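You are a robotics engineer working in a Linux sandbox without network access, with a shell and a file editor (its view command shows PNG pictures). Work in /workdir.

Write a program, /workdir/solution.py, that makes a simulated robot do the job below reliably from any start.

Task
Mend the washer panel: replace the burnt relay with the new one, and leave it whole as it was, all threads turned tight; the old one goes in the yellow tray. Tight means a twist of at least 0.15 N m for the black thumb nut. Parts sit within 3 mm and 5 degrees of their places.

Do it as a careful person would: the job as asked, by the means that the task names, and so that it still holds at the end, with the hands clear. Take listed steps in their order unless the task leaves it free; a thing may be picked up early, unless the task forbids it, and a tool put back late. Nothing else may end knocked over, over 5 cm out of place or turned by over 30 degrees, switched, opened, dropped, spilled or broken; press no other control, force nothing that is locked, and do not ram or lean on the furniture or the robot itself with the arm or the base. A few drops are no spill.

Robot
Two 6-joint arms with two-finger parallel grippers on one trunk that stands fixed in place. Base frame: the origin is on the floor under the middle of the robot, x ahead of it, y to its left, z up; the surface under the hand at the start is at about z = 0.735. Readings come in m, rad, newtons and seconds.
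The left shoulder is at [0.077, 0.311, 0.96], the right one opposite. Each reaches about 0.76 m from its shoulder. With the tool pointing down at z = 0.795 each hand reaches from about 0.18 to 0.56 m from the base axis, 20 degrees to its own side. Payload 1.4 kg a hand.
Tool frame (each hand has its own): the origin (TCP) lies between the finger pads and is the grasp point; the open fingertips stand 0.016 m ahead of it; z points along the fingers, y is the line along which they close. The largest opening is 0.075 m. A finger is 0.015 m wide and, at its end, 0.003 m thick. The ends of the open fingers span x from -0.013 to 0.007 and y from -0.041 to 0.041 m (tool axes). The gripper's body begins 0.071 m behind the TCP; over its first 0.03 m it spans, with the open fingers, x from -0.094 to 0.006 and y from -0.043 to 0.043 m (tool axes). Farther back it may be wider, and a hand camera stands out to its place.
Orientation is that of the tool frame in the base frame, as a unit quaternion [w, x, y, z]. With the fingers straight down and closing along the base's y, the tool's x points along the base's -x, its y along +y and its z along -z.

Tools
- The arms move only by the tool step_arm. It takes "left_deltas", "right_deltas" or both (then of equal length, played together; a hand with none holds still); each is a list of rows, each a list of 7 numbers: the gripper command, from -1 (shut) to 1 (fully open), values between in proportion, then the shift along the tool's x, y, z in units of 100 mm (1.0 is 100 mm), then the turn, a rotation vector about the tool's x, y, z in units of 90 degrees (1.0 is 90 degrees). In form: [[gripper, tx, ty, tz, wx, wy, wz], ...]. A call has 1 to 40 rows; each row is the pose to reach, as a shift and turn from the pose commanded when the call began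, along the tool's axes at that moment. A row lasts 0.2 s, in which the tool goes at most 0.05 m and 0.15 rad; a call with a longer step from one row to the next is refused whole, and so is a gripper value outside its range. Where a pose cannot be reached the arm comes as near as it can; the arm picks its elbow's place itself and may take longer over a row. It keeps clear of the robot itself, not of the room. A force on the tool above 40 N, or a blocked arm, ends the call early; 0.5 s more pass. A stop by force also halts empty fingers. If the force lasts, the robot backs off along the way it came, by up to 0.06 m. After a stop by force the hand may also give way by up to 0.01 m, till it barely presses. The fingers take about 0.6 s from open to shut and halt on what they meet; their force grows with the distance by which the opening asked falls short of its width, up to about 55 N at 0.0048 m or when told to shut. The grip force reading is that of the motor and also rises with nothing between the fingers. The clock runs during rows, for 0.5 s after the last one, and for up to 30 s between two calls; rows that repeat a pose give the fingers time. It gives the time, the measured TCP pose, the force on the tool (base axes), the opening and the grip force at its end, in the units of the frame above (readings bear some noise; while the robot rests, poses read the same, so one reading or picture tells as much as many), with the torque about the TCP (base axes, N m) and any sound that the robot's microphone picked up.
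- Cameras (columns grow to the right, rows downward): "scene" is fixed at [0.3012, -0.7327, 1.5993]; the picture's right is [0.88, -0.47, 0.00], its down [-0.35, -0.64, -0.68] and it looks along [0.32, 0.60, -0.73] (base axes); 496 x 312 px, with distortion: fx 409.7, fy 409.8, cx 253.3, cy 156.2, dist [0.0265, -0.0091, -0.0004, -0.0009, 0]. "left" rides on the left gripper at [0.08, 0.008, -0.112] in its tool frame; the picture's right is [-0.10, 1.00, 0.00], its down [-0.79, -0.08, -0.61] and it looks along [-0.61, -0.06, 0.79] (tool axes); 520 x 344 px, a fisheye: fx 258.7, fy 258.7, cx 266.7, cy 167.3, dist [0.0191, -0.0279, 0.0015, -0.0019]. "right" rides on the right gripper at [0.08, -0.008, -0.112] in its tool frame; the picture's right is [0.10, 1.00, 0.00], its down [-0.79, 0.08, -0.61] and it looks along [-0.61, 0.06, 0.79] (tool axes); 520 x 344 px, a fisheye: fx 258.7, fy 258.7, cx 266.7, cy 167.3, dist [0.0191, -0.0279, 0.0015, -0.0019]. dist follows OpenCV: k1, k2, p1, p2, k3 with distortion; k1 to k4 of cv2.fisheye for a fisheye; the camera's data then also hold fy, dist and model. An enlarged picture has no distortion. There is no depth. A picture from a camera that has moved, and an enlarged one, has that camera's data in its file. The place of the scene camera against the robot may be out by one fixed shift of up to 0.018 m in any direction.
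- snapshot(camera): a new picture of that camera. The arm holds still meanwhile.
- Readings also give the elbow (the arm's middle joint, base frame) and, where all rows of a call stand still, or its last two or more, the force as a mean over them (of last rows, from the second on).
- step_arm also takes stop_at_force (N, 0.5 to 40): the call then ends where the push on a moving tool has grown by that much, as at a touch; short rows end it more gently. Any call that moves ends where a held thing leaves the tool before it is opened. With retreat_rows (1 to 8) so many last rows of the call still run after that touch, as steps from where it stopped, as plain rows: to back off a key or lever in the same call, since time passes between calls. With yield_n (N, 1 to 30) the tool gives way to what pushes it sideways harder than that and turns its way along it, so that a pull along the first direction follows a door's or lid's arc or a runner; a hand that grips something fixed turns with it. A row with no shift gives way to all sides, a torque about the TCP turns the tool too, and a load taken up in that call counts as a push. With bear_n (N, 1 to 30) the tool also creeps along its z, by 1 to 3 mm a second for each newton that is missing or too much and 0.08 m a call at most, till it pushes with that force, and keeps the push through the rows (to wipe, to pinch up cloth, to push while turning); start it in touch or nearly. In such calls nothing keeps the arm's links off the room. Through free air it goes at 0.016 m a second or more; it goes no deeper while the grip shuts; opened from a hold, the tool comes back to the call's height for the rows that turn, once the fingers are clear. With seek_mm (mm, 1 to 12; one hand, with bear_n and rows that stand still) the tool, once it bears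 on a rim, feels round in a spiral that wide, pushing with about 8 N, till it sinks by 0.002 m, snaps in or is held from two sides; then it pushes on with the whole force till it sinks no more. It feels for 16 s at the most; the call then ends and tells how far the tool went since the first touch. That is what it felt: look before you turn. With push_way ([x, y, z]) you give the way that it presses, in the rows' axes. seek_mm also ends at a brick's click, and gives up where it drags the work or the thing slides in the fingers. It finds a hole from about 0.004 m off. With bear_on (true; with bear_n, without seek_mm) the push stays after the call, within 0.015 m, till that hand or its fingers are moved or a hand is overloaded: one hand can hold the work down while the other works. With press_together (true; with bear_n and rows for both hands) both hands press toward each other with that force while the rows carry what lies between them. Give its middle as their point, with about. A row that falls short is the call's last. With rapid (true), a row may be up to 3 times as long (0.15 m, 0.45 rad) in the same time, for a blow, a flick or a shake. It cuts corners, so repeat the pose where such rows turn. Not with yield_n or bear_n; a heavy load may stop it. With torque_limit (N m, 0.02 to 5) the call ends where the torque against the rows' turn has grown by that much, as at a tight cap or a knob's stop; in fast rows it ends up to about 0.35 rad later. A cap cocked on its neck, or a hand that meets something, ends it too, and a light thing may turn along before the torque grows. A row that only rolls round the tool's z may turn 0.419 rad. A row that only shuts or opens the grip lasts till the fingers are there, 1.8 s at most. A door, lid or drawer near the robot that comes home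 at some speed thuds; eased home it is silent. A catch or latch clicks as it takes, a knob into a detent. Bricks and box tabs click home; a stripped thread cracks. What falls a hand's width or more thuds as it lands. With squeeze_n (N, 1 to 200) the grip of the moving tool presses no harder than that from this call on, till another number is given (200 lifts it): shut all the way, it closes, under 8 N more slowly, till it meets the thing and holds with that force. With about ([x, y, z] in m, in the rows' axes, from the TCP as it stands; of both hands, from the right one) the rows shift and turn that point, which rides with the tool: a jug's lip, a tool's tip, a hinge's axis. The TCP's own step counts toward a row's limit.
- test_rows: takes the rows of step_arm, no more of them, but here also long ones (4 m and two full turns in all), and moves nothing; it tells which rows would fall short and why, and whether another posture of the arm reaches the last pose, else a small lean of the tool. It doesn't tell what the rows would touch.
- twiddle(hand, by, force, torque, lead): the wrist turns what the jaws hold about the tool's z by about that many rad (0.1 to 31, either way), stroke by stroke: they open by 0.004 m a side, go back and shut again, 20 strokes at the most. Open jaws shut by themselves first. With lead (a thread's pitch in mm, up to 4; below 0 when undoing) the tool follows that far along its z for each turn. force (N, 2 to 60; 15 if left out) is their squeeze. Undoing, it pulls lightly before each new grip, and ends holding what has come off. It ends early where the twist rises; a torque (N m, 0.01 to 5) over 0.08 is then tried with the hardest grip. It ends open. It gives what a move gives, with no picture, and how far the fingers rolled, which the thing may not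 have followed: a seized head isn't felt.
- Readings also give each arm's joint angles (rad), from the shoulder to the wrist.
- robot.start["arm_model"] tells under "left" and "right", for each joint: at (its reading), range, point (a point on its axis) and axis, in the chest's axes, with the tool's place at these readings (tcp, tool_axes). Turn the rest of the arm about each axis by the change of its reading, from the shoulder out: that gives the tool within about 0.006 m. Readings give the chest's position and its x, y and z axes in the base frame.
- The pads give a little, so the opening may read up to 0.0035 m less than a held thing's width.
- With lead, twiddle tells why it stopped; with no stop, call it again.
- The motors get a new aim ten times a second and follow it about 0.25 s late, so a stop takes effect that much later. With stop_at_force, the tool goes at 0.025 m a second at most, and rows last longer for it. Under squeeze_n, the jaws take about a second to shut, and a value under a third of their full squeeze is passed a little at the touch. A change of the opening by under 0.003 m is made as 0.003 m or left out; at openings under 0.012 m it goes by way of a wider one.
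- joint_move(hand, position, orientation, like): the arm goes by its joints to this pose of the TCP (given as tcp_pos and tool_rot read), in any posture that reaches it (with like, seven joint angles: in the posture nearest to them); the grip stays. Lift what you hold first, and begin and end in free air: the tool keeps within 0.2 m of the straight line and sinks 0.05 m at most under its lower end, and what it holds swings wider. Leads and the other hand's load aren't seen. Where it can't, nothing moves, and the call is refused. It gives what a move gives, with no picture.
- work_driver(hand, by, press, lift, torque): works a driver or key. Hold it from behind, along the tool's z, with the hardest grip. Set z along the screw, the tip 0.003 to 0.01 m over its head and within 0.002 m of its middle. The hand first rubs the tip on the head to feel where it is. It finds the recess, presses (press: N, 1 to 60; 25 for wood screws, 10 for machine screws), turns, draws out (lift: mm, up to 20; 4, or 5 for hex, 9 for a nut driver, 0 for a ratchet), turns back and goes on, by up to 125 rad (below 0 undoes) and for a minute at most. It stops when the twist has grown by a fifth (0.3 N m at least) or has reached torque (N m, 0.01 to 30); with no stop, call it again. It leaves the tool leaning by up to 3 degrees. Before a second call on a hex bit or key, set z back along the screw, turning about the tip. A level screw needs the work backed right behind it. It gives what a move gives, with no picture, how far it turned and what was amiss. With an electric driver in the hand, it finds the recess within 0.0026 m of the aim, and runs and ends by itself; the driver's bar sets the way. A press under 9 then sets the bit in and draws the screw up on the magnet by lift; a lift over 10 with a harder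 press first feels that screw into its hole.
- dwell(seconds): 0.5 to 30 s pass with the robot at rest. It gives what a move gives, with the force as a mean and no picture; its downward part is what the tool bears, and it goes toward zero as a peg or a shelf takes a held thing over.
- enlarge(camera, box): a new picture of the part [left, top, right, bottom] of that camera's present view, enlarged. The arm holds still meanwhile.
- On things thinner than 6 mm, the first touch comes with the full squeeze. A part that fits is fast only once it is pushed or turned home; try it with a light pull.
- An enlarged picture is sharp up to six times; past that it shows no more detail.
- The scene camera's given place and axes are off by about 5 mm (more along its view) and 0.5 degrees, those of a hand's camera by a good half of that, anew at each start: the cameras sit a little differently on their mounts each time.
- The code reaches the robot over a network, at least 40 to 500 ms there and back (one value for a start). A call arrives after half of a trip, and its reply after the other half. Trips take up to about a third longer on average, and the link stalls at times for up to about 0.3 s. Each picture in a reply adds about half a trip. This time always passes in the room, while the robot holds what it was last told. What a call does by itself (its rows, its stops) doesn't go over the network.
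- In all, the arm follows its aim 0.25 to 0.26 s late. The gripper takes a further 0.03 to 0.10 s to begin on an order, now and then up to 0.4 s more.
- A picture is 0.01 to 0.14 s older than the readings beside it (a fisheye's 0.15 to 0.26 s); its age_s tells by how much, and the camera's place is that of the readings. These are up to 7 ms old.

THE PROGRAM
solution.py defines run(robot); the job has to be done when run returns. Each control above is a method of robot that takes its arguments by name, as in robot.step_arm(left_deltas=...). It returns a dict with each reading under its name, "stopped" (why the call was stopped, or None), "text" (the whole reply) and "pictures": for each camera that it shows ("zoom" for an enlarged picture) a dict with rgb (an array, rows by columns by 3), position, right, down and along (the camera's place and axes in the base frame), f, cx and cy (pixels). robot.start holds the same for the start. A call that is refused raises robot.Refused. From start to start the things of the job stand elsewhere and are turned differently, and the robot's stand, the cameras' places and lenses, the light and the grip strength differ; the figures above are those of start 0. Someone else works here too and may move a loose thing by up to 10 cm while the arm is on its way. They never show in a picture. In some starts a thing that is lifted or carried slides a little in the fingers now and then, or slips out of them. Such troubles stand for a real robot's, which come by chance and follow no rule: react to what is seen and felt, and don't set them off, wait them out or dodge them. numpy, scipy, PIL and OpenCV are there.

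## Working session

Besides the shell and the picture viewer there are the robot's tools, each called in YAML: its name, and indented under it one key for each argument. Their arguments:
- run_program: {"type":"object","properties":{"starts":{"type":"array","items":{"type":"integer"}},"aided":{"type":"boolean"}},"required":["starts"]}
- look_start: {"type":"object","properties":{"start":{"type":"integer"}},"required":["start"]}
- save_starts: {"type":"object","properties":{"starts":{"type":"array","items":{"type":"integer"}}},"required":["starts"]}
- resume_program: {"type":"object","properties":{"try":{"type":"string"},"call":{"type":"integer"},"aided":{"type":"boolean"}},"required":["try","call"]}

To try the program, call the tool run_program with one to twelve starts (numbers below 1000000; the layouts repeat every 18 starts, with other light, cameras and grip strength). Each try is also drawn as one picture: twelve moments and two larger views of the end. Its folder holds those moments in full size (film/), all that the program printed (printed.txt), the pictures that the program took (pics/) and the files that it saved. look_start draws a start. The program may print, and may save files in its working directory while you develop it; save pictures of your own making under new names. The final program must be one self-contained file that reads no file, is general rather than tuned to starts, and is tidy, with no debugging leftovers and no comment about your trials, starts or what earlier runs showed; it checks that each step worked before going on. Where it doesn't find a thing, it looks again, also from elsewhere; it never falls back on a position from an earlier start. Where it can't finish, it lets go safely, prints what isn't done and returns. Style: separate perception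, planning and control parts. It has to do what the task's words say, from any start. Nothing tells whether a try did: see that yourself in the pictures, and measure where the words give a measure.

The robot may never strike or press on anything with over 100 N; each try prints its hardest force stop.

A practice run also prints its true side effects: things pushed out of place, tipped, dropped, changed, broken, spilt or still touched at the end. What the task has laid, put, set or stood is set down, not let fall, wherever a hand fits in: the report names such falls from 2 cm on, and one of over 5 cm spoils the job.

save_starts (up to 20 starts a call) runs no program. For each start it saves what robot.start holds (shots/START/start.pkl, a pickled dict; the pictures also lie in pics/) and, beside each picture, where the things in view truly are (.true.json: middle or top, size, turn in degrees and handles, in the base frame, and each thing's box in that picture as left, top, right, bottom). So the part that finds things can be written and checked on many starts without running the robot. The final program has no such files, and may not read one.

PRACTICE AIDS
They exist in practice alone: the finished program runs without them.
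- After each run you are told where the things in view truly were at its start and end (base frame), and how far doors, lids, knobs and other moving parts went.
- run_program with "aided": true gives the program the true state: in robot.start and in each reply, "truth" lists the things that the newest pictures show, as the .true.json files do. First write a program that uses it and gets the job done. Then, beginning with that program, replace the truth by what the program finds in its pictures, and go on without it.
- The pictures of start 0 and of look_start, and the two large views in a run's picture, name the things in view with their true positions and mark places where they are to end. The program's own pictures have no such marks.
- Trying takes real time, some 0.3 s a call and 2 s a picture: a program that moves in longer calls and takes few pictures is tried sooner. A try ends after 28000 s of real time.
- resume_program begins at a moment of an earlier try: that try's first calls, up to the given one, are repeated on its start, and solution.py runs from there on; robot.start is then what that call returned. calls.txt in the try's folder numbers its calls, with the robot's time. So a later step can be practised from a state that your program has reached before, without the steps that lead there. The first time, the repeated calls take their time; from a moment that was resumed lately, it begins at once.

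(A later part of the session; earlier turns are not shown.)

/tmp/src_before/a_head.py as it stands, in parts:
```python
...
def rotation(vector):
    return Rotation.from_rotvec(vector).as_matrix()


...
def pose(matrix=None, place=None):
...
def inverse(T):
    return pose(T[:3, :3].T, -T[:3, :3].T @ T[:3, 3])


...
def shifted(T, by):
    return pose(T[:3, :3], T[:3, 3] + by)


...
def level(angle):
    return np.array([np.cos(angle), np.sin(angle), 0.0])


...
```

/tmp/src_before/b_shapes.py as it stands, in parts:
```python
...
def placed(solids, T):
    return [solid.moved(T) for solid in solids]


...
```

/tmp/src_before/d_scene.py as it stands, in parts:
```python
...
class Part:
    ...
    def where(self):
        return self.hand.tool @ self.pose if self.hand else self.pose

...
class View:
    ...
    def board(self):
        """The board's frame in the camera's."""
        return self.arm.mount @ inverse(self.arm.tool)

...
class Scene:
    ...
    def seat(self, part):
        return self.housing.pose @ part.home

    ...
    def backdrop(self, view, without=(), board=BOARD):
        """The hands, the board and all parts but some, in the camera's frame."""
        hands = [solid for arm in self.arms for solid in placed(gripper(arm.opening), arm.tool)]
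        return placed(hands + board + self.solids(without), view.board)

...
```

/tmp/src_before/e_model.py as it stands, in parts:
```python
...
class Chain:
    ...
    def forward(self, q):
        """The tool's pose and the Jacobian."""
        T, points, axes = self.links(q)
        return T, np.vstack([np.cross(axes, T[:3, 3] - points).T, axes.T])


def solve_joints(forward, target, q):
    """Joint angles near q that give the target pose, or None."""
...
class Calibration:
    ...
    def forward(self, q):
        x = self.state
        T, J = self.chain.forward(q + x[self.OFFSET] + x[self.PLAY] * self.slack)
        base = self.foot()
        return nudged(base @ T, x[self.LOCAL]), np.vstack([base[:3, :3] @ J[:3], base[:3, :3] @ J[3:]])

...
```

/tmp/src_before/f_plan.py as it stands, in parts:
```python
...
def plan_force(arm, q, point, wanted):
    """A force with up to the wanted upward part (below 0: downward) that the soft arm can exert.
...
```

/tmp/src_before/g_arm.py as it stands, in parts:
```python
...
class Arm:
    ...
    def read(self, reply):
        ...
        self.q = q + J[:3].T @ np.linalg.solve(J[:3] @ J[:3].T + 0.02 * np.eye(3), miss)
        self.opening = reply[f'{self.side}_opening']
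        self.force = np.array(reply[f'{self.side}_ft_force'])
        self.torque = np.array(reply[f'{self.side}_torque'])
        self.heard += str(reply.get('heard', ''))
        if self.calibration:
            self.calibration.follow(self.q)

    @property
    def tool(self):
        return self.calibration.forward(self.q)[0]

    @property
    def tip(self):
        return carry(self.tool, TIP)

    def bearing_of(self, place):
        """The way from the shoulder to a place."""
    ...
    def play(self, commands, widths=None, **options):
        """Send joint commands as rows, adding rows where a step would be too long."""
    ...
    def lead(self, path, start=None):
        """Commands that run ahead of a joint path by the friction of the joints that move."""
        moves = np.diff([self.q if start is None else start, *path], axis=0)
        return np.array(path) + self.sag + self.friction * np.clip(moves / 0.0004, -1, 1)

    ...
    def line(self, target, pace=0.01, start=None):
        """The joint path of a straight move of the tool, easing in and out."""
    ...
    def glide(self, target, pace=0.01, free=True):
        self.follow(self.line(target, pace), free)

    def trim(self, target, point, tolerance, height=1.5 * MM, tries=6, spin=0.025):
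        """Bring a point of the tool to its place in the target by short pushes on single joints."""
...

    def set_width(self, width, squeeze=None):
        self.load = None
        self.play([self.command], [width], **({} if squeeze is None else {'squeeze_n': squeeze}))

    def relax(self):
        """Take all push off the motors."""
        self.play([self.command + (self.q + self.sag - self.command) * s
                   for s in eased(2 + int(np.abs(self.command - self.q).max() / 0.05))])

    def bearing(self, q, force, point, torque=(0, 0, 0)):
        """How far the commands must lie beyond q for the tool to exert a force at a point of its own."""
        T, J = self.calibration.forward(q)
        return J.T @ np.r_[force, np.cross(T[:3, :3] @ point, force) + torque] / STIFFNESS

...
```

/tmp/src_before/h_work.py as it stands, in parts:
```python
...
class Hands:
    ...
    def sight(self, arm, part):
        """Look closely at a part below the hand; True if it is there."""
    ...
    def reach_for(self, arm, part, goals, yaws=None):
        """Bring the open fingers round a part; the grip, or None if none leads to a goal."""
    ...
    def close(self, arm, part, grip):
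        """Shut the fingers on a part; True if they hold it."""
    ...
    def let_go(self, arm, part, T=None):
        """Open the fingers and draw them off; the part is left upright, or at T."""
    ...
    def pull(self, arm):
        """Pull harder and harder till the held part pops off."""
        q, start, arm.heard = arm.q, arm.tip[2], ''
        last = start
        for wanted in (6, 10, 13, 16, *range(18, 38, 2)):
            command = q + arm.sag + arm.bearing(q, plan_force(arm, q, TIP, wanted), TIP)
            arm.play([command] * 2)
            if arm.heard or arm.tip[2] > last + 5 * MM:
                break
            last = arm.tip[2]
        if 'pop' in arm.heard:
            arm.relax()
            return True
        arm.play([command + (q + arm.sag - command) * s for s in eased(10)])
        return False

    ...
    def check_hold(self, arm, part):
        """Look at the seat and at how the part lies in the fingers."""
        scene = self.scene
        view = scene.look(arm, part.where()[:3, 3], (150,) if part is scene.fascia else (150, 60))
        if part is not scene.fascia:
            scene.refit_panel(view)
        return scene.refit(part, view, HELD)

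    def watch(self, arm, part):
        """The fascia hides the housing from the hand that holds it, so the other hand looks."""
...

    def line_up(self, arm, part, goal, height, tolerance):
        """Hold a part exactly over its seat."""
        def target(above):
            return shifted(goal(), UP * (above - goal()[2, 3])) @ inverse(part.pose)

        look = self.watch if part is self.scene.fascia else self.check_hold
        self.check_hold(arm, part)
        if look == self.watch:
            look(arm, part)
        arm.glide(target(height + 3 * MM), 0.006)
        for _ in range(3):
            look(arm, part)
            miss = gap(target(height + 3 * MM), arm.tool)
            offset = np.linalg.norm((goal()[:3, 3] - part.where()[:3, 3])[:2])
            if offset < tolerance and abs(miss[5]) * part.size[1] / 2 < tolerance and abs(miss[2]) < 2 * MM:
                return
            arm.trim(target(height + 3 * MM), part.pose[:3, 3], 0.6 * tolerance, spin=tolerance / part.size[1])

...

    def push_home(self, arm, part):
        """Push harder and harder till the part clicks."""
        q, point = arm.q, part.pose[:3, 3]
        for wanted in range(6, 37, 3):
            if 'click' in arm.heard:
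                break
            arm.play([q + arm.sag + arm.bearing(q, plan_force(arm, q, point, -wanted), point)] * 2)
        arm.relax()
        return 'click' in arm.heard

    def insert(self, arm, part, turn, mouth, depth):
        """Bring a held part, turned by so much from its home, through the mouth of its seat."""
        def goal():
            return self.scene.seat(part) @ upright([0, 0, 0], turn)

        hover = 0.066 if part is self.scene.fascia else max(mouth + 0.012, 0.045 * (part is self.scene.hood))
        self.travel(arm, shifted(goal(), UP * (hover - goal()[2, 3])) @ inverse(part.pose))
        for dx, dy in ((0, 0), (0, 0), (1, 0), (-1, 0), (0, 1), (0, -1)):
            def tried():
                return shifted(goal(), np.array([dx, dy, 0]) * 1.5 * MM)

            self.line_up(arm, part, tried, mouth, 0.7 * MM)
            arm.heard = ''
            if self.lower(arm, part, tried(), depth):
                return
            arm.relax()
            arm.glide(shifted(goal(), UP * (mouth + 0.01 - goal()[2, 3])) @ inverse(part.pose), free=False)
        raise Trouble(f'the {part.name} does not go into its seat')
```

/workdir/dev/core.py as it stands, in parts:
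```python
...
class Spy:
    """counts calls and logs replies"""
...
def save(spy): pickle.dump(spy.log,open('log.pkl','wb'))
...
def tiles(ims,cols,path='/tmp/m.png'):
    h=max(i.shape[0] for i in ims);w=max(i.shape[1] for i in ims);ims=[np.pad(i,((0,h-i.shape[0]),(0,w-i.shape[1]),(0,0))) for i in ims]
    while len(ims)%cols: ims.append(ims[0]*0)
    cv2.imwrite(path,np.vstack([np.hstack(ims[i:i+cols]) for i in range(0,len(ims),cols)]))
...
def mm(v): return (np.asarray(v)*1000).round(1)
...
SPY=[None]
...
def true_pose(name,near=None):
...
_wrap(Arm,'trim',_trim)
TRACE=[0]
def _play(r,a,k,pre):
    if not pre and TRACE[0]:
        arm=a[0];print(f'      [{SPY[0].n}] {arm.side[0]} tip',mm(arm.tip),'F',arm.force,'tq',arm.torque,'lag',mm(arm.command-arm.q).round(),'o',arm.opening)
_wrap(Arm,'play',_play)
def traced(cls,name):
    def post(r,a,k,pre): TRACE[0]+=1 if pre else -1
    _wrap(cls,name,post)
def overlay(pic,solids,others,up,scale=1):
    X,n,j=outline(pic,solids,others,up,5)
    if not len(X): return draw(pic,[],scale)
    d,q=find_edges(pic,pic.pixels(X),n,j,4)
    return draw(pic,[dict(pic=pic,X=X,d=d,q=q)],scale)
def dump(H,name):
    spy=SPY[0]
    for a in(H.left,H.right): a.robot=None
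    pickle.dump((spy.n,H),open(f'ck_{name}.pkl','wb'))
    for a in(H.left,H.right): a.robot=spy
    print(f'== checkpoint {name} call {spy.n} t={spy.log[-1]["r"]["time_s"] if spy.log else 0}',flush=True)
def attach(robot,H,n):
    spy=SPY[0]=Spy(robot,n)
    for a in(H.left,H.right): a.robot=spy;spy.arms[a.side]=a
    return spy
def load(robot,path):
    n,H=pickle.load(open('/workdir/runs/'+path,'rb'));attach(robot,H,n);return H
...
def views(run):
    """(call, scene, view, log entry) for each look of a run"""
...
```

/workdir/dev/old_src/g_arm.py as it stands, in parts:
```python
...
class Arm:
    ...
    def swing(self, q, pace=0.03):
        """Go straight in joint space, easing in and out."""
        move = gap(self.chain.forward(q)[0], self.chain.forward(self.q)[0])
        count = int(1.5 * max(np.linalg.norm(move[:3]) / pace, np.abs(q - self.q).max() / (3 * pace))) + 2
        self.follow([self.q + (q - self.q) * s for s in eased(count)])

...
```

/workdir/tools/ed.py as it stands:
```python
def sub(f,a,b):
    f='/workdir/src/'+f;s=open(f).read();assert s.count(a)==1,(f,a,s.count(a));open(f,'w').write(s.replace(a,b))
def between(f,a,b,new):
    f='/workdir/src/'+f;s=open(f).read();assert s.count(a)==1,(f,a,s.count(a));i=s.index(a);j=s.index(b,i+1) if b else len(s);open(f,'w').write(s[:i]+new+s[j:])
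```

View /tmp/m.png

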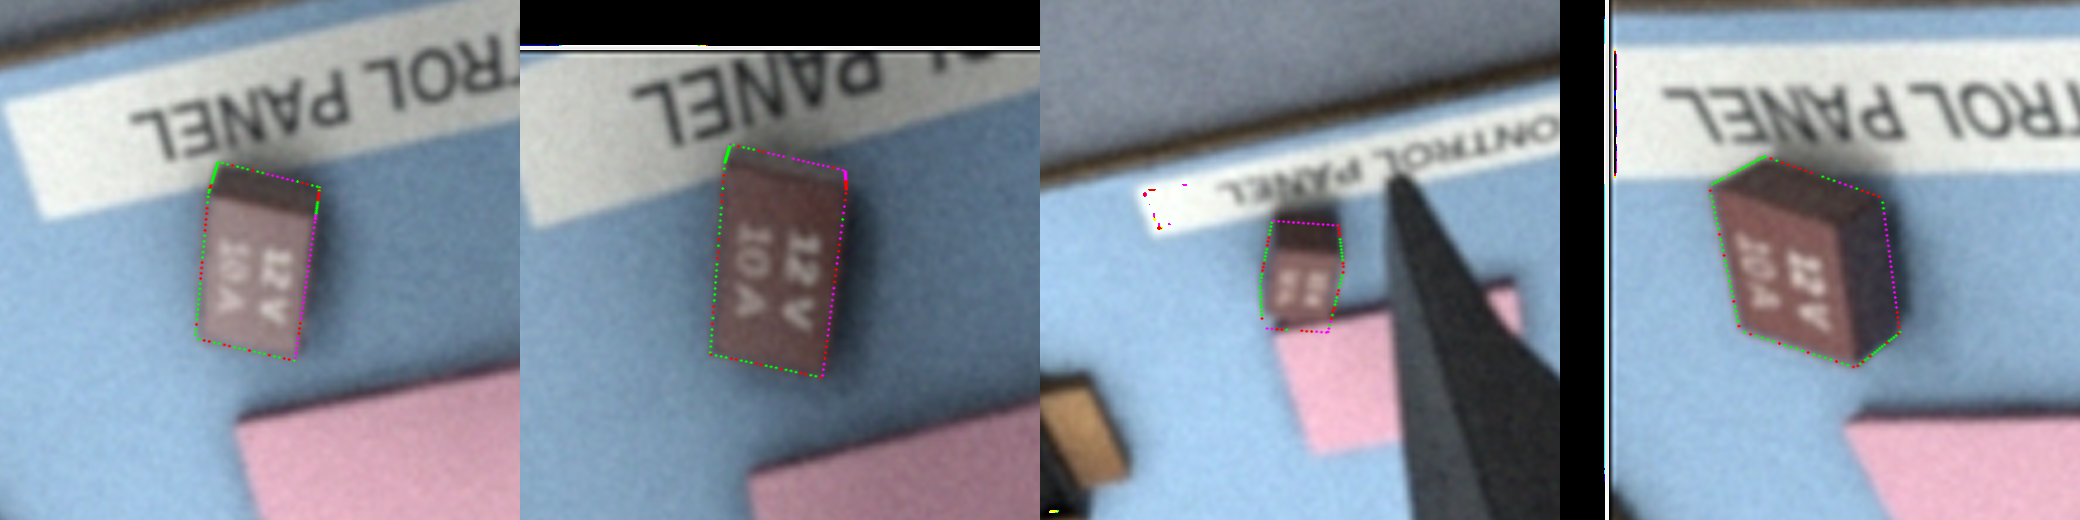

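resume_program:
  try: "022_start9"
  call: 420
  aided: true

```text
start 9: the program crashed; ended at 1038 s after 46 calls; force stops 0; side effects: none; picture: runs/025_start9/film.png
truly, at the start (base frame, m): white fascia middle [0.48, -0.015, 0.768], turned -90.0 degrees; new relay middle [0.43, 0.197, 0.752], turned -21.0 degrees; black thumb nut middle [0.48, 0.107, 0.787], turned -90.0 degrees; black thumb nut middle [0.48, -0.137, 0.787], turned -90.0 degrees; programme knob middle [0.48, -0.081, 0.789], turned -90.0 degrees; scrap top [0.48, -0.27, 0.748], turned -90.0 degrees; yellow tray middle [0.48, -0.27, 0.755], turned -90.0 degrees; control panel housing middle [0.48, -0.015, 0.768], turned -90.0 degrees; panel kit board middle [0.48, -0.015, 0.743], turned -90.0 degrees; blue t-shirt middle [0.526, 0.467, 0.781], its own corners (two of the hem, then the upper outer ends) [[0.569, 0.565, 0.737], [0.55, 0.533, 0.736], [0.486, 0.564, 0.766], [0.5, 0.563, 0.739]], the middle of its top edge [0.505, 0.408, 0.814], 12% lying open; yellow towel middle [0.509, -0.487, 0.759], its own corners [[0.527, -0.403, 0.738], [0.583, -0.493, 0.74], [0.541, -0.637, 0.748], [0.532, -0.422, 0.775]], 24% lying open
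truly, at the end (base frame, m): amber splash hood middle [0.353, 0.069, 0.746], turned -90.0 degrees; white fascia middle [0.28, -0.019, 0.747], turned -90.0 degrees; new relay middle [0.481, 0.068, 0.764], turned -90.0 degrees; black thumb nut middle [0.345, 0.127, 0.742], turned 122.0 degrees; black thumb nut middle [0.348, -0.188, 0.742], turned 97.0 degrees; programme knob middle [0.418, -0.05, 0.753], turned -91.0 degrees; burnt relay middle [0.355, 0.01, 0.743], turned -90.0 degrees; scrap top [0.48, -0.27, 0.748], turned -90.0 degrees; control panel housing middle [0.481, -0.015, 0.768], turned -90.0 degrees; panel kit board middle [0.48, -0.015, 0.743], turned -90.0 degrees; yellow tray middle [0.48, -0.27, 0.755], turned -90.0 degrees; yellow towel middle [0.509, -0.487, 0.759], its own corners [[0.527, -0.403, 0.738], [0.583, -0.493, 0.74], [0.541, -0.637, 0.748], [0.532, -0.422, 0.775]], 24% lying open; blue t-shirt middle [0.526, 0.467, 0.781], its own corners (two of the hem, then the upper outer ends) [[0.569, 0.565, 0.737], [0.55, 0.533, 0.736], [0.486, 0.564, 0.766], [0.5, 0.563, 0.739]], the middle of its top edge [0.505, 0.408, 0.814], 12% lying open; control panel leaflet middle [0.764, -0.275, 0.868], turned -87.0 degrees
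 [446] look l n=934 s=0.92 [-0.6  0.1 -0.2  0.2  1.3 -1.5]
     refit new relay n=143 s=0.82 [-0.   0.   0.   0.6  0.4 -0. ] at [-1.  82.  27.5]
     trim True 2 [ 1. -0. -0.] -> [0.1 0.3 0.1] [-2. -2. -3.]
      [449] l tip [-3.5 83.  32.7] F [ 0.  -0.1  5.1] tq [0.19 0.08 0.11] lag [ -1.  27.   9. -17.  -9. -12.] o 0.02
[([-2.0, 83.0, 24.0], 0.0, 0)]
== checkpoint relay_in call 449 t=1017.9
      [450] l tip [-3.9 82.9 32.4] F [ 4.1 -1.5  6.2] tq [0.16 0.13 0.  ] lag [-1. 32. 20. 11. -3. -1.] o 0.02
      [451] l tip [-4.4 83.1 31.8] F [-0.3  0.6  8.9] tq [0.14 0.01 0.02] lag [-1. 47. 29. 17. -3. -1.] o 0.02
      [452] l tip [-4.5 83.4 31.1] F [ 3.4 -2.1 11.3] tq [0.19 0.11 0.01] lag [-0. 64. 37. 26. -4. -1.] o 0.02
      [453] l tip [-4.9 83.4 30.2] F [ 1.6 -0.3 13.7] tq [0.23 0.12 0.01] lag [-1. 79. 46. 34. -4. -1.] o 0.02
      [454] l tip [-5.5 83.6 29.5] F [-1.6  0.3 15.5] tq [ 0.24  0.01 -0.01] lag [-2. 94. 55. 40. -5. -1.] o 0.02
      [455] l tip [-5.8 83.7 28.9] F [ 0.9 -0.3 19.1] tq [ 0.34  0.13 -0.06] lag [ -2. 110.  64.  46.  -5.  -1.] o 0.02
      [456] l tip [-6.5 84.3 28.3] F [-0.9  0.4 21.9] tq [0.33 0.01 0.  ] lag [ -0. 127.  72.  52.  -3.  -1.] o 0.02
      [457] l tip [-8.6 84.9 26.4] F [-0.7 -0.1 23.4] tq [ 0.32 -0.03 -0.03] lag [ -3. 142.  77.  59.  -6.  -1.] o 0.02
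      [458] l tip [-9.2 85.3 25.7] F [ 1.2 -1.3 27.3] tq [0.43 0.05 0.  ] lag [ -2. 157.  86.  64.  -6.  -2.] o 0.02
      [459] l tip [-8.8 86.5 21.9] F [-1.9 -0.6 27.1] tq [0.38 0.09 0.02] lag [ -7. 160.  85.  14.  14.  -2.] o 0.02
      [460] l tip [-9.3 86.6 20.4] F [ 0.3 -1.  30.9] tq [ 0.44  0.17 -0.04] lag [ -4. 171.  92.   9.   4.   1.] o 0.02
      [461] l tip [-4.2 83.6 31.6] F [-3.1  0.4  4.2] tq [ 0.08 -0.09  0.02] lag [-0. 21.  9. -6.  2. -0.] o 0.02
False [([-2.0, 83.0, 24.0], 0.0, 0)]
  [466] look l n=1043 s=0.89 [ 0.1 -0.3  0.4 -1.3 -3.3 -1.9]
[([1.0, 83.0, 20.0], 0.0, 21)]
Traceback (most recent call last):
  File "solution.py", line 20, in run
    dump(H,'relay_done')
    ~~~~^^^^^^^^^^^^^^^^
  File "/workdir/dev/core.py", line 145, in dump
    print(f'== checkpoint {name} call {spy.n} t={spy.log[-1]["r"]["time_s"] if spy.log else 0}',flush=True)
                                                 ~~~~~~~~~~~~~~~~^^^^^^^^^^
KeyError: 'time_s'
```

```bash
cd /workdir; head -40 runs/025_start9/printed.txt; cat > /tmp/v.py <<'E'
import sys;sys.path.insert(0,'/workdir/dev')
from core import *
run=sys.argv[1];V=views(run);name=sys.argv[2];ims=[]
for n in map(int,sys.argv[3:]):
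    sc,v,e=V[n];p=[p for p in sc.parts if p.name==name][0]
    S=placed(p.solids,v.board@p.where())+placed(HOUSING,v.board@sc.housing.pose)
    ims.append(overlay(v.pictures[-1],S,sc.backdrop(v,[p,sc.housing]),v.up))
tiles(ims,min(4,len(ims)))
E
python - <<'E'
import sys;sys.path.insert(0,'/workdir/dev')
from core import *
print(list(views('025_start9')))
E
```

```text
[0.0071 0.0249 0.0131 0.0121 0.0145 0.0114]
[0.007  0.025  0.0162 0.0138 0.0105 0.0123]
  [423] look l n=313 s=0.93 [-1.4 -0.1  1.  -1.  -0.8  2.3]
     spot new relay True (array([-50.5, 212. ,   9.2]), 68) true ([-50.0, 212.0, 8.0], 69.0, 0)
  [426] look l n=304 s=0.94 [ 0.7 -1.   0.6 -4.4 -5.3 -0.3]
     spot new relay True (array([-51.3, 211.4,  10.8]), 69) true ([-50.0, 212.0, 8.0], 69.0, 0)
True 0.02 [ 2.5 -0.  24.4]
== checkpoint relay_held call 429 t=985.2
  [432] look l n=904 s=0.90 [-1.2 -0.8 -0.2 -0.  -3.6 -0.2]
     refit new relay n=139 s=0.80 [ 2.  -0.2 -1.5  1.6  2.9  1. ] at [ 0.9 83.  33.9]
  [435] look l n=929 s=0.89 [-0.   0.3 -0.1  1.9 -0.7 -1.2]
     refit new relay n=144 s=0.82 [ 0.2  0.  -0.2  1.7 -1.   0.5] at [ 1.1 82.8 27.8]
     trim True 2 [-1.1 -0.8 -0.3] -> [-0.2  0.1 -0.1] [-0. -2. -3.]
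  [439] look l n=936 s=0.91 [-0.1 -0.7 -0.  -1.4  0.7 -1.3]
     refit new relay n=145 s=0.85 [-0.   0.   0.   1.4 -1.1  1.2] at [ 0.  81.1 27.6]
     trim True 5 [-0.   0.8 -0.1] -> [ 0.4  0.1 -0.2] [-2. -4. -4.]
  [446] look l n=934 s=0.92 [-0.6  0.1 -0.2  0.2  1.3 -1.5]
     refit new relay n=143 s=0.82 [-0.   0.   0.   0.6  0.4 -0. ] at [-1.  82.  27.5]
     trim True 2 [ 1. -0. -0.] -> [0.1 0.3 0.1] [-2. -2. -3.]
      [449] l tip [-3.5 83.  32.7] F [ 0.  -0.1  5.1] tq [0.19 0.08 0.11] lag [ -1.  27.   9. -17.  -9. -12.] o 0.02
[([-2.0, 83.0, 24.0], 0.0, 0)]
== checkpoint relay_in call 449 t=1017.9
      [450] l tip [-3.9 82.9 32.4] F [ 4.1 -1.5  6.2] tq [0.16 0.13 0.  ] lag [-1. 32. 20. 11. -3. -1.] o 0.02
      [451] l tip [-4.4 83.1 31.8] F [-0.3  0.6  8.9] tq [0.14 0.01 0.02] lag [-1. 47. 29. 17. -3. -1.] o 0.02
      [452] l tip [-4.5 83.4 31.1] F [ 3.4 -2.1 11.3] tq [0.19 0.11 0.01] lag [-0. 64. 37. 26. -4. -1.] o 0.02
      [453] l tip [-4.9 83.4 30.2] F [ 1.6 -0.3 13.7] tq [0.23 0.12 0.01] lag [-1. 79. 46. 34. -4. -1.] o 0.02
      [454] l tip [-5.5 83.6 29.5] F [-1.6  0.3 15.5] tq [ 0.24  0.01 -0.01] lag [-2. 94. 55. 40. -5. -1.] o 0.02
      [455] l tip [-5.8 83.7 28.9] F [ 0.9 -0.3 19.1] tq [ 0.34  0.13 -0.06] lag [ -2. 110.  64.  46.  -5.  -1.] o 0.02
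      [456] l tip [-6.5 84.3 28.3] F [-0.9  0.4 21.9] tq [0.33 0.01 0.  ] lag [ -0. 127.  72.  52.  -3.  -1.] o 0.02
      [457] l tip [-8.6 84.9 26.4] F [-0.7 -0.1 23.4] tq [ 0.32 -0.03 -0.03] lag [ -3. 142.  77.  59.  -6.  -1.] o 0.02
      [458] l tip [-9.2 85.3 25.7] F [ 1.2 -1.3 27.3] tq [0.43 0.05 0.  ] lag [ -2. 157.  86.  64.  -6.  -2.] o 0.02
      [459] l tip [-8.8 86.5 21.9] F [-1.9 -0.6 27.1] tq [0.38 0.09 0.02] lag [ -7. 160.  85.  14.  14.  -2.] o 0.02
      [460] l tip [-9.3 86.6 20.4] F [ 0.3 -1.  30.9] tq [ 0.44  0.17 -0.04] lag [ -4. 171.  92.   9.   4.   1.] o 0.02
      [461] l tip [-4.2 83.6 31.6] F [-3.1  0.4  4.2] tq [ 0.08 -0.09  0.02] lag [-0. 21.  9. -6.  2. -0.] o 0.02
False [([-2.0, 83.0, 24.0], 0.0, 0)]
  [466] look l n=1043 s=0.89 [ 0.1 -0.3  0.4 -1.3 -3.3 -1.9]
[([1.0, 83.0, 20.0], 0.0, 21)]
Traceback (most recent call last):
[423, 426, 432, 435, 439, 446, 466]
```

```bash
cd /workdir; python /tmp/v.py 025_start9 'new relay' 432 435 446 466
```

```text
(no output)
```

View /tmp/m.png

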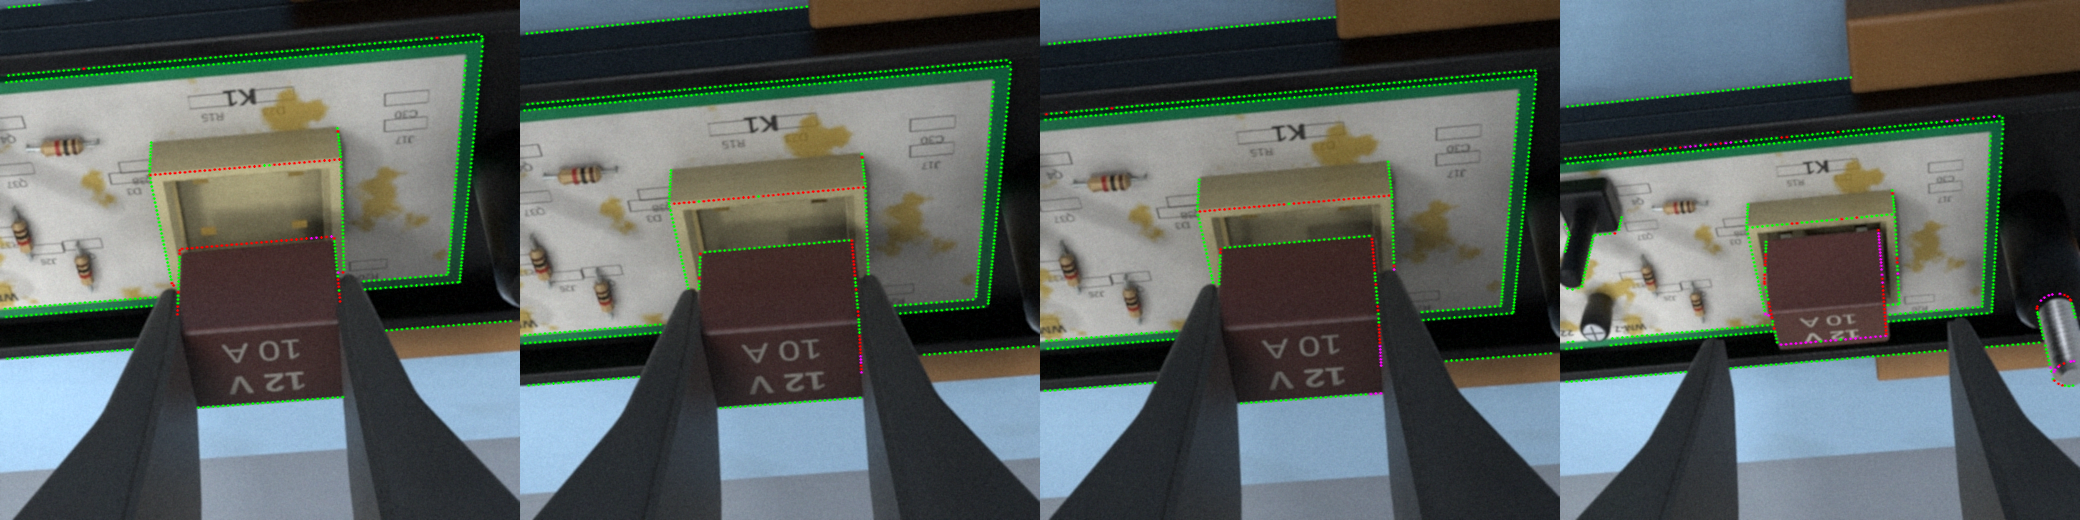

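```bash
cd /workdir; sed -i 's/t={spy.log\[-1\]\["r"\]\["time_s"\] if spy.log else 0}/t={max([e["r"].get("time_s",0) for e in spy.log]+[0])}/' dev/core.py; cat > /tmp/j.py <<'E'
import sys;sys.path.insert(0,'/workdir/dev')
from core import *
n,H=pickle.load(open('runs/025_start9/ck_relay_held.pkl','rb'));a=H.left;print(a.friction,a.sag)
L=pickle.load(open('runs/025_start9/log.pkl','rb'))
for e in L:
    if e['n']<=n or e['kind']!='step_arm' or e['n']>451: continue
    rows=e['kw'].get('left_deltas');q0=a.q;o=a.chain.forward(a.command)[0];C=[]
    for r in rows:
        r=np.array(r);a.command=solve_joints(a.chain.forward,o@pose(rotation(r[4:]*np.pi/2),r[1:4]/10),a.command);C.append(a.command)
    a.read(e['r']);pk=C[-2] if len(C)>1 else C[-1]
    print(e['n'],len(rows),'moved',mm(a.q-q0),'peak lag',mm(pk-a.q),'tip',mm(a.tip))
E
python /tmp/j.py
```

```text
[0.0075 0.0235 0.0135 0.0119 0.0145 0.012 ] [ 0.0004 -0.0014 -0.0006  0.0003  0.     -0.0004]
430 33 moved [ 229.2  212.8 -502.    83.9 -136.  -971. ] peak lag [  2.7  20.1  16.  -15.9  -2.2  -6.5] tip [ 0.3 84.  44.5]
433 6 moved [ -0.2   4.2  18.8 -29.4  -5.   -8.1] peak lag [  3.6  19.8  18.8 -17.6 -17.2 -14.7] tip [ 0.1 83.4 38.7]
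436 5 moved [-0.5 -1.4  1.7 -0.6 -2.8  0. ] peak lag [  0.9  -0.3  -1.1  14.6 -18.2  -0.4] tip [-0.4 83.3 38.5]
437 5 moved [ 0.1  0.   0.1  0.1 -4.   0. ] peak lag [  0.3  -1.8   0.5  -1.1 -14.9  -0.4] tip [-0.8 82.6 38.5]
440 5 moved [-0.9  0.7 -1.7  0.9  1.6 -0. ] peak lag [ 1.3 -2.3  2.3 12.5 15.9 -0.4] tip [-0.4 82.8 38.7]
441 5 moved [-0.7  0.2  0.1 -0.  -1.7 -0.1] peak lag [ 1.1 -1.9  0.5 14.3  1.8 -0.3] tip [-0.4 82.8 38.6]
442 5 moved [-0.  -0.2  0.   0.1 -0.  -0. ] peak lag [ 0.4 -1.5  0.6 16.1  0.  -0.4] tip [-0.4 82.8 38.6]
443 5 moved [ 0.7 -0.6  1.8  4.2  0.5 -0. ] peak lag [-0.4 -1.1 -1.2 14.  -0.4 -0.4] tip [-1.8 83.4 38.3]
444 5 moved [-0.3  0.1 -1.1 -1.2  1.4  0. ] peak lag [  0.7  -1.8   1.7 -16.7  14.8  -0.5] tip [-1.2 83.3 38.6]
447 5 moved [-0.4 -0.1  0.9 -9.   5.2  0.1] peak lag [ 0.8 -1.6 -0.3 -9.  11.1 -0.5] tip [ 1.  83.1 38.6]
448 5 moved [ 0.9 -0.   0.7  3.7 -5.3 -0. ] peak lag [ -0.5  -1.7  -0.1  12.9 -11.9  -0.4] tip [-0.3 82.9 38.4]
449 5 moved [ -2.5   2.7  18.9 -20.9  -3.8  -4. ] peak lag [ -1.2  27.    8.9 -17.   -8.9 -12.4] tip [-2.  83.9 33.2]
450 2 moved [ 1.8  0.6 -0.3  1.4  2.1  0. ] peak lag [-1.2 31.6 19.8 11.2 -3.  -0.6] tip [-2.4 83.9 32.9]
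451 2 moved [ 0.3  1.2  0.4  0.7 -0.1 -0. ] peak lag [-1.4 47.4 28.9 17.3 -3.1 -0.7] tip [-2.9 84.1 32.3]
```

```bash
cd /workdir; python - <<'E'
import sys;sys.path.insert(0,'/workdir/tools')
from ed import *
sub('g_arm.py','''    def set_width(''','''    def swing(self, point):
        """How a point of the tool moves for each radian of the shoulder's lift."""
        T, J = self.calibration.forward(self.q)
        return J[:3, 1] + np.cross(J[3:, 1], T[:3, :3] @ point)

    def dip(self, point, depth):
        """Lower a point of the tool by the shoulder alone, so that no other joint's friction leads it astray."""
        move = np.eye(6)[1] * depth / -self.swing(point)[2]
        commands = self.lead([self.q + move * s for s in (0.3, 0.6, 0.85, 1)])
        self.play([*commands, commands[-1]])

    def set_width(''')
between('h_work.py','    def line_up(','    def push_home(','''    def line_up(self, arm, part, goal, mouth, tolerance):
        """Hold a part just over its seat, from where the shoulder will dip it into the mouth."""
        def target(lowest, highest):
            way, over = arm.swing(part.pose[:3, 3]), np.clip(part.where()[2, 3] - mouth, lowest, highest)
            return shifted(goal(), UP * (mouth - goal()[2, 3]) + way / way[2] * over) @ inverse(part.pose)

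        look = self.watch if part is self.scene.fascia else self.check_hold
        self.check_hold(arm, part)
        if look == self.watch:
            look(arm, part)
        arm.glide(target(4 * MM, 4 * MM), 0.006)
        look(arm, part)
        for _ in range(3):
            if arm.trim(target(2.5 * MM, 5 * MM), part.pose[:3, 3], tolerance, tries=4, spin=2 * tolerance / part.size[1]):
                break

    def lower(self, arm, part, goal, mouth, depth):
        """Let a part down into its seat till it is no higher than depth, wriggling where it catches."""
        point, stalls = part.pose[:3, 3], 0
        before = mouth
        arm.dip(point, part.where()[2, 3] - mouth + 3 * MM)
        while part.where()[2, 3] > depth:
            stalls = stalls + 1 if before - part.where()[2, 3] < 1 * MM else 0
            if stalls > 6:
                return False
            before = part.where()[2, 3]
            path = arm.line(shifted(goal, UP * (max(before - 0.007, depth - 0.003) - goal[2, 3])) @ inverse(part.pose), 0.004)
            commands = list(arm.lead(path))
            if stalls:
                middle = np.r_[path[-1][0], commands[-1][1:3], path[-1][3:]]
                commands = [middle + arm.bearing(path[-1], (0.6 + 0.45 * stalls) * size * level(k * 0.9) - 1.5 * UP, point)
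                            for k, size in enumerate([0.5, 1, 1, 1, 1, 1, 1, 1, 0.5, 0])]
            arm.play(commands + commands[-1:])
        return True

''')
sub('h_work.py',"self.lower(arm, part, tried(), depth)","self.lower(arm, part, tried(), mouth, depth)")
sub('h_work.py',"tried, mouth, 0.7 * MM)","tried, mouth, 0.5 * MM)")
E
python - <<'E'
s=open('/workdir/dev/core.py').read()
s=s.replace("""'lag',mm(arm.command-arm.q).round(),'o',arm.opening)""","""'lag',mm(arm.command-arm.q).round(),'o',arm.opening,*[(mm(p.where()[:3,3]).tolist(),true_pose(p.name,p.where()[:3,3])) for p in HH[0].scene.parts if p.hand is arm])""").replace("TRACE=[0]","TRACE=[0];HH=[None]").replace("    spy=SPY[0]=Spy(robot,n)\n","    spy=SPY[0]=Spy(robot,n);HH[0]=H\n")
s=s.replace("""{arm.side[0]} tip',mm(arm.tip),'F',arm.force,'tq',arm.torque,'lag'""","""{arm.side[0]} F',arm.force,'lag'""")
open('/workdir/dev/core.py','w').write(s)
E
cat > solution.py <<'E'
import sys;sys.path.insert(0,'/workdir/dev')
from core import *
traced(Hands,'lower');traced(Hands,'push_home')
def run(robot):
  H=load(robot,'025_start9/ck_relay_held.pkl');sc=H.scene;L,R=H.left,H.right
  try:
    p=sc.new_relay
    H.insert(L,p,0,0.024,0.0222);print(true_pose(p.name))
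    dump(H,'relay_in')
    print(H.push_home(L,p),true_pose(p.name));H.let_go(L,p,sc.seat(p));p.fitted=True
    H.sight(L,p);print(true_pose(p.name))
    dump(H,'relay_done')
    if true_pose(p.name)[0][0][2]>19: return
    p=sc.hood
    g=H.reach_for(L,p,lambda:[sc.seat(p)],[0]);print(H.close(L,p,g),L.opening,mm(p.pose[:3,3]))
    H.insert(L,p,0,0.0245,0.0182);H.let_go(L,p,sc.seat(p));p.fitted=True
    H.sight(L,p);print(true_pose(p.name))
    dump(H,'hood_done')
    p=sc.fascia
    g=H.reach_for(R,p,lambda:[sc.seat(p)],[90*DEG]);print(H.close(R,p,g),R.opening,mm(p.pose[:3,3]))
    dump(H,'fascia_held')
    H.insert(R,p,0,0.036,0.0225);H.let_go(R,p,sc.seat(p));p.fitted=True
    H.sight(R,p);print(true_pose(p.name))
    dump(H,'fascia_done')
  finally: save(SPY[0])
E
```

```text
(no output)
```

resume_program:
  try: "025_start9"
  call: 429
  aided: true

```text
start 9: the program ran to its end; ended at 1034 s after 32 calls; force stops 0; side effects: none; picture: runs/026_start9/film.png
truly, at the start (base frame, m): white fascia middle [0.48, -0.015, 0.768], turned -90.0 degrees; new relay middle [0.43, 0.197, 0.752], turned -21.0 degrees; black thumb nut middle [0.48, 0.107, 0.787], turned -90.0 degrees; black thumb nut middle [0.48, -0.137, 0.787], turned -90.0 degrees; programme knob middle [0.48, -0.081, 0.789], turned -90.0 degrees; scrap top [0.48, -0.27, 0.748], turned -90.0 degrees; yellow tray middle [0.48, -0.27, 0.755], turned -90.0 degrees; control panel housing middle [0.48, -0.015, 0.768], turned -90.0 degrees; panel kit board middle [0.48, -0.015, 0.743], turned -90.0 degrees; blue t-shirt middle [0.526, 0.467, 0.781], its own corners (two of the hem, then the upper outer ends) [[0.569, 0.565, 0.737], [0.55, 0.533, 0.736], [0.486, 0.564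, 0.766], [0.5, 0.563, 0.739]], the middle of its top edge [0.505, 0.408, 0.814], 12% lying open; yellow towel middle [0.509, -0.487, 0.759], its own corners [[0.527, -0.403, 0.738], [0.583, -0.493, 0.74], [0.541, -0.637, 0.748], [0.532, -0.422, 0.775]], 24% lying open
truly, at the end (base frame, m): amber splash hood middle [0.353, 0.069, 0.746], turned -90.0 degrees; white fascia middle [0.28, -0.019, 0.747], turned -90.0 degrees; new relay middle [0.481, 0.067, 0.763], turned -90.0 degrees; black thumb nut middle [0.345, 0.127, 0.742], turned 122.0 degrees; black thumb nut middle [0.348, -0.188, 0.742], turned 97.0 degrees; programme knob middle [0.418, -0.05, 0.753], turned -91.0 degrees; burnt relay middle [0.355, 0.01, 0.743], turned -90.0 degrees; scrap top [0.48, -0.27, 0.748], turned -90.0 degrees; control panel housing middle [0.481, -0.015, 0.768], turned -90.0 degrees; panel kit board middle [0.48, -0.015, 0.743], turned -90.0 degrees; yellow tray middle [0.48, -0.27, 0.755], turned -90.0 degrees; yellow towel middle [0.509, -0.487, 0.759], its own corners [[0.527, -0.403, 0.738], [0.583, -0.493, 0.74], [0.541, -0.637, 0.748], [0.532, -0.422, 0.775]], 24% lying open; blue t-shirt middle [0.526, 0.467, 0.781], its own corners (two of the hem, then the upper outer ends) [[0.569, 0.565, 0.737], [0.55, 0.533, 0.736], [0.486, 0.564, 0.766], [0.5, 0.563, 0.739]], the middle of its top edge [0.505, 0.408, 0.814], 12% lying open; control panel leaflet middle [0.764, -0.275, 0.868], turned -87.0 degrees
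  [432] look l n=896 s=0.90 [-1.3 -0.9 -0.3  0.1 -3.2 -0.5]
     refit new relay n=140 s=0.79 [ 2.1 -0.3 -1.6  1.3  3.6  0.9] at [ 1.2 82.9 33.9]
  [435] look l n=932 s=0.89 [ 0.2  0.5 -0.1  1.8 -0.6  0. ]
     refit new relay n=148 s=0.84 [ 0.1  0.  -0.1  1.5 -0.7  0.5] at [ 1.3 82.3 27.3]
     trim False 4 [-0. -1.  0.] -> [ 1.5 -1.   0.3] [ -2. -10.   0.]
     trim True 3 [ 1.4 -1.   0. ] -> [ 0.3  0.  -0.2] [ 0. -6.  1.]
      [443] l F [-3.6  1.8  3. ] lag [ 1. 25. -1. -0.  2. -0.] o 0.02 ([-1.1, 82.5, 22.3], ([-1.0, 82.0, 24.0], 0.0, 1))
      [444] l F [ 8.9 -3.8 -0.5] lag [  6. -21.  12.  -9.  12.   8.] o 0.02 ([0.6, 81.4, 19.4], ([0.0, 82.0, 20.0], 0.0, 0))
[([0.0, 82.0, 20.0], 0.0, 0)]
== checkpoint relay_in call 444 t=1013.2
      [445] l F [ 3.6 -2.   5.7] lag [ 3. 31. 16. 16. -0.  1.] o 0.02 ([-0.0, 82.3, 18.2], ([0.0, 82.0, 20.0], 0.0, 0))
      [446] l F [ 1.2 -0.5  6.9] lag [ 2. 46. 25. 23. -1.  1.] o 0.02 ([-0.2, 82.1, 17.9], ([0.0, 82.0, 20.0], 0.0, 0))
      [447] l F [ 4.1 -1.7 11.5] lag [ 1. 61. 34. 32. -1.  1.] o 0.02 ([-0.5, 82.0, 17.0], ([0.0, 82.0, 20.0], 0.0, 0))
      [448] l F [ 0.7 -0.7 12.4] lag [ 2. 77. 43. 40. -2.  1.] o 0.02 ([-0.8, 82.5, 16.2], ([0.0, 82.0, 20.0], 0.0, 0))
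      [449] l F [ 0.8 -0.5 14.5] lag [ 2. 93. 52. 48. -3.  1.] o 0.02 ([-1.1, 82.7, 15.6], ([0.0, 82.0, 20.0], 0.0, 0))
      [450] l F [-1.3  1.  16.9] lag [  2. 109.  61.  53.  -2.   1.] o 0.02 ([-2.1, 82.9, 15.1], ([0.0, 82.0, 20.0], 0.0, 0))
      [451] l F [-0.5  0.3 21.3] lag [  0. 124.  70.  61.  -5.   1.] o 0.02 ([-2.8, 82.7, 14.1], ([0.0, 82.0, 20.0], 0.0, 0))
   [452] step_arm: None {'heard': 'snap'}
      [452] l F [-1.6  1.5 23.7] lag [  1. 138.  79.  69.  -6.   1.] o 0.02 ([-3.5, 83.3, 12.4], ([1.0, 82.0, 20.0], 0.0, 0))
      [453] l F [ 1.5 -1.1 25.4] lag [  1. 152.  87.  74.  -6.   0.] o 0.02 ([-5.2, 84.2, 10.5], ([1.0, 82.0, 20.0], 0.0, 0))
      [454] l F [ 1.5 -0.8 27.7] lag [ -3. 162.  85.  27.  14.   0.] o 0.02 ([-3.2, 84.7, 9.9], ([1.0, 82.0, 20.0], 0.0, 0))
      [455] l F [-1.5 -0.9 30.6] lag [-10. 164.  82. -38.  41.   0.] o 0.02 ([-4.0, 86.1, 6.3], ([1.0, 82.0, 20.0], 0.0, 0))
      [456] l F [-2.5  1.   4.4] lag [ 0. 19.  9. -6.  4. -0.] o 0.02 ([0.7, 83.0, 16.3], ([1.0, 82.0, 20.0], 0.0, 0))
False [([1.0, 82.0, 20.0], 0.0, 0)]
  [461] look l n=1014 s=0.89 [-0.3 -0.4  0.1 -2.5 -2.5 -2.7]
[([1.0, 82.0, 20.0], 0.0, 0)]
== checkpoint relay_done call 461 t=1032.9
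```

```bash
cd /workdir; python - <<'E'
import pickle
for run,name in(('022_start9','burnt relay'),('021_start9','burnt relay'),('026_start9','new relay')):
    last=None
    for e in pickle.load(open(f'runs/{run}/log.pkl','rb')):
        for t in e['r'].get('truth') or []:
            if t['name']==name and (t['centre'],t['foot_top_z'])!=last: last=(t['centre'],t['foot_top_z']);print(run,e['n'],last,e['r'].get('heard'))
E
python /tmp/v.py 026_start9 'new relay' 435 461
```

```text
022_start9 341 ([0.48, 0.067, 0.763], [0.754, 0.771]) None
022_start9 390 ([0.478, 0.069, 0.807], [0.798, 0.815]) None
022_start9 395 ([0.478, 0.069, 0.806], [0.798, 0.815]) None
022_start9 397 ([0.355, 0.012, 0.82], [0.811, 0.829]) None
022_start9 398 ([0.356, 0.009, 0.764], [0.755, 0.772]) None
022_start9 399 ([0.356, 0.009, 0.748], [0.739, 0.756]) None
022_start9 400 ([0.355, 0.01, 0.744], [0.735, 0.752]) None
022_start9 401 ([0.355, 0.01, 0.743], [0.735, 0.752]) None
021_start9 321 ([0.48, 0.067, 0.763], [0.754, 0.771]) None
026_start9 430 ([0.481, 0.068, 0.778], [0.77, 0.787]) None
026_start9 433 ([0.481, 0.068, 0.772], [0.763, 0.78]) None
026_start9 436 ([0.482, 0.066, 0.772], [0.763, 0.78]) None
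026_start9 437 ([0.481, 0.065, 0.772], [0.763, 0.78]) None
026_start9 439 ([0.479, 0.067, 0.771], [0.763, 0.78]) None
026_start9 440 ([0.482, 0.066, 0.772], [0.763, 0.78]) None
026_start9 442 ([0.48, 0.067, 0.771], [0.763, 0.78]) None
026_start9 443 ([0.479, 0.067, 0.767], [0.759, 0.776]) None
026_start9 444 ([0.48, 0.067, 0.764], [0.755, 0.772]) None
026_start9 451 ([0.48, 0.067, 0.763], [0.755, 0.772]) None
026_start9 452 ([0.481, 0.067, 0.763], [0.754, 0.771]) snap
```

View /tmp/m.png

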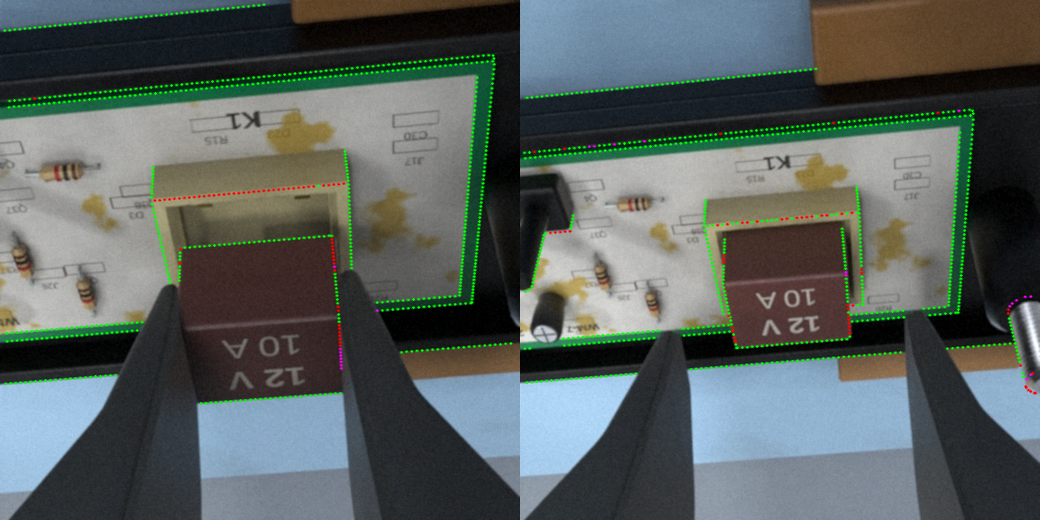

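```bash
cd /workdir; python - <<'E'
import sys;sys.path.insert(0,'/workdir/tools')
from ed import *
between('h_work.py','    def push_home(','    def insert(','''    def push_home(self, arm, part):
        """Push harder and harder till the part snaps in."""
        q, point = arm.q, part.pose[:3, 3]
        for wanted in range(6, 37, 3):
            if arm.heard_of('snap', 'click'):
                break
            arm.play([q + arm.sag + arm.bearing(q, plan_force(arm, q, point, -wanted), point)] * 2)
        arm.relax()
        return arm.heard_of('snap', 'click')

''')
sub('h_work.py',"if 'pop' in arm.heard:","if arm.heard_of('pop'):")
sub('g_arm.py','''    @property
    def tool(self):''','''    def heard_of(self, *sounds):
        return any(sound in self.heard for sound in sounds)

    @property
    def tool(self):''')
E
cat > solution.py <<'E'
import sys;sys.path.insert(0,'/workdir/dev')
from core import *
traced(Hands,'lower');traced(Hands,'push_home')
def run(robot):
  H=load(robot,'026_start9/ck_relay_done.pkl');sc=H.scene;L,R=H.left,H.right
  try:
    p=sc.hood
    g=H.reach_for(L,p,lambda:[sc.seat(p)],[0]);print(H.close(L,p,g),L.opening,mm(p.pose[:3,3]))
    H.insert(L,p,0,0.0245,0.018);H.check_hold(L,p);H.let_go(L,p,sc.seat(p));p.fitted=True
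    H.sight(L,p);print(true_pose(p.name))
    dump(H,'hood_done')
    p=sc.fascia
    g=H.reach_for(R,p,lambda:[sc.seat(p)],[90*DEG]);print(H.close(R,p,g),R.opening,mm(p.pose[:3,3]))
    dump(H,'fascia_held')
    H.insert(R,p,0,0.036,0.022);H.watch(R,p);H.let_go(R,p,sc.seat(p));p.fitted=True
    H.sight(R,p);print(true_pose(p.name))
    dump(H,'fascia_done')
  finally: save(SPY[0])
E
```

```text
(no output)
```

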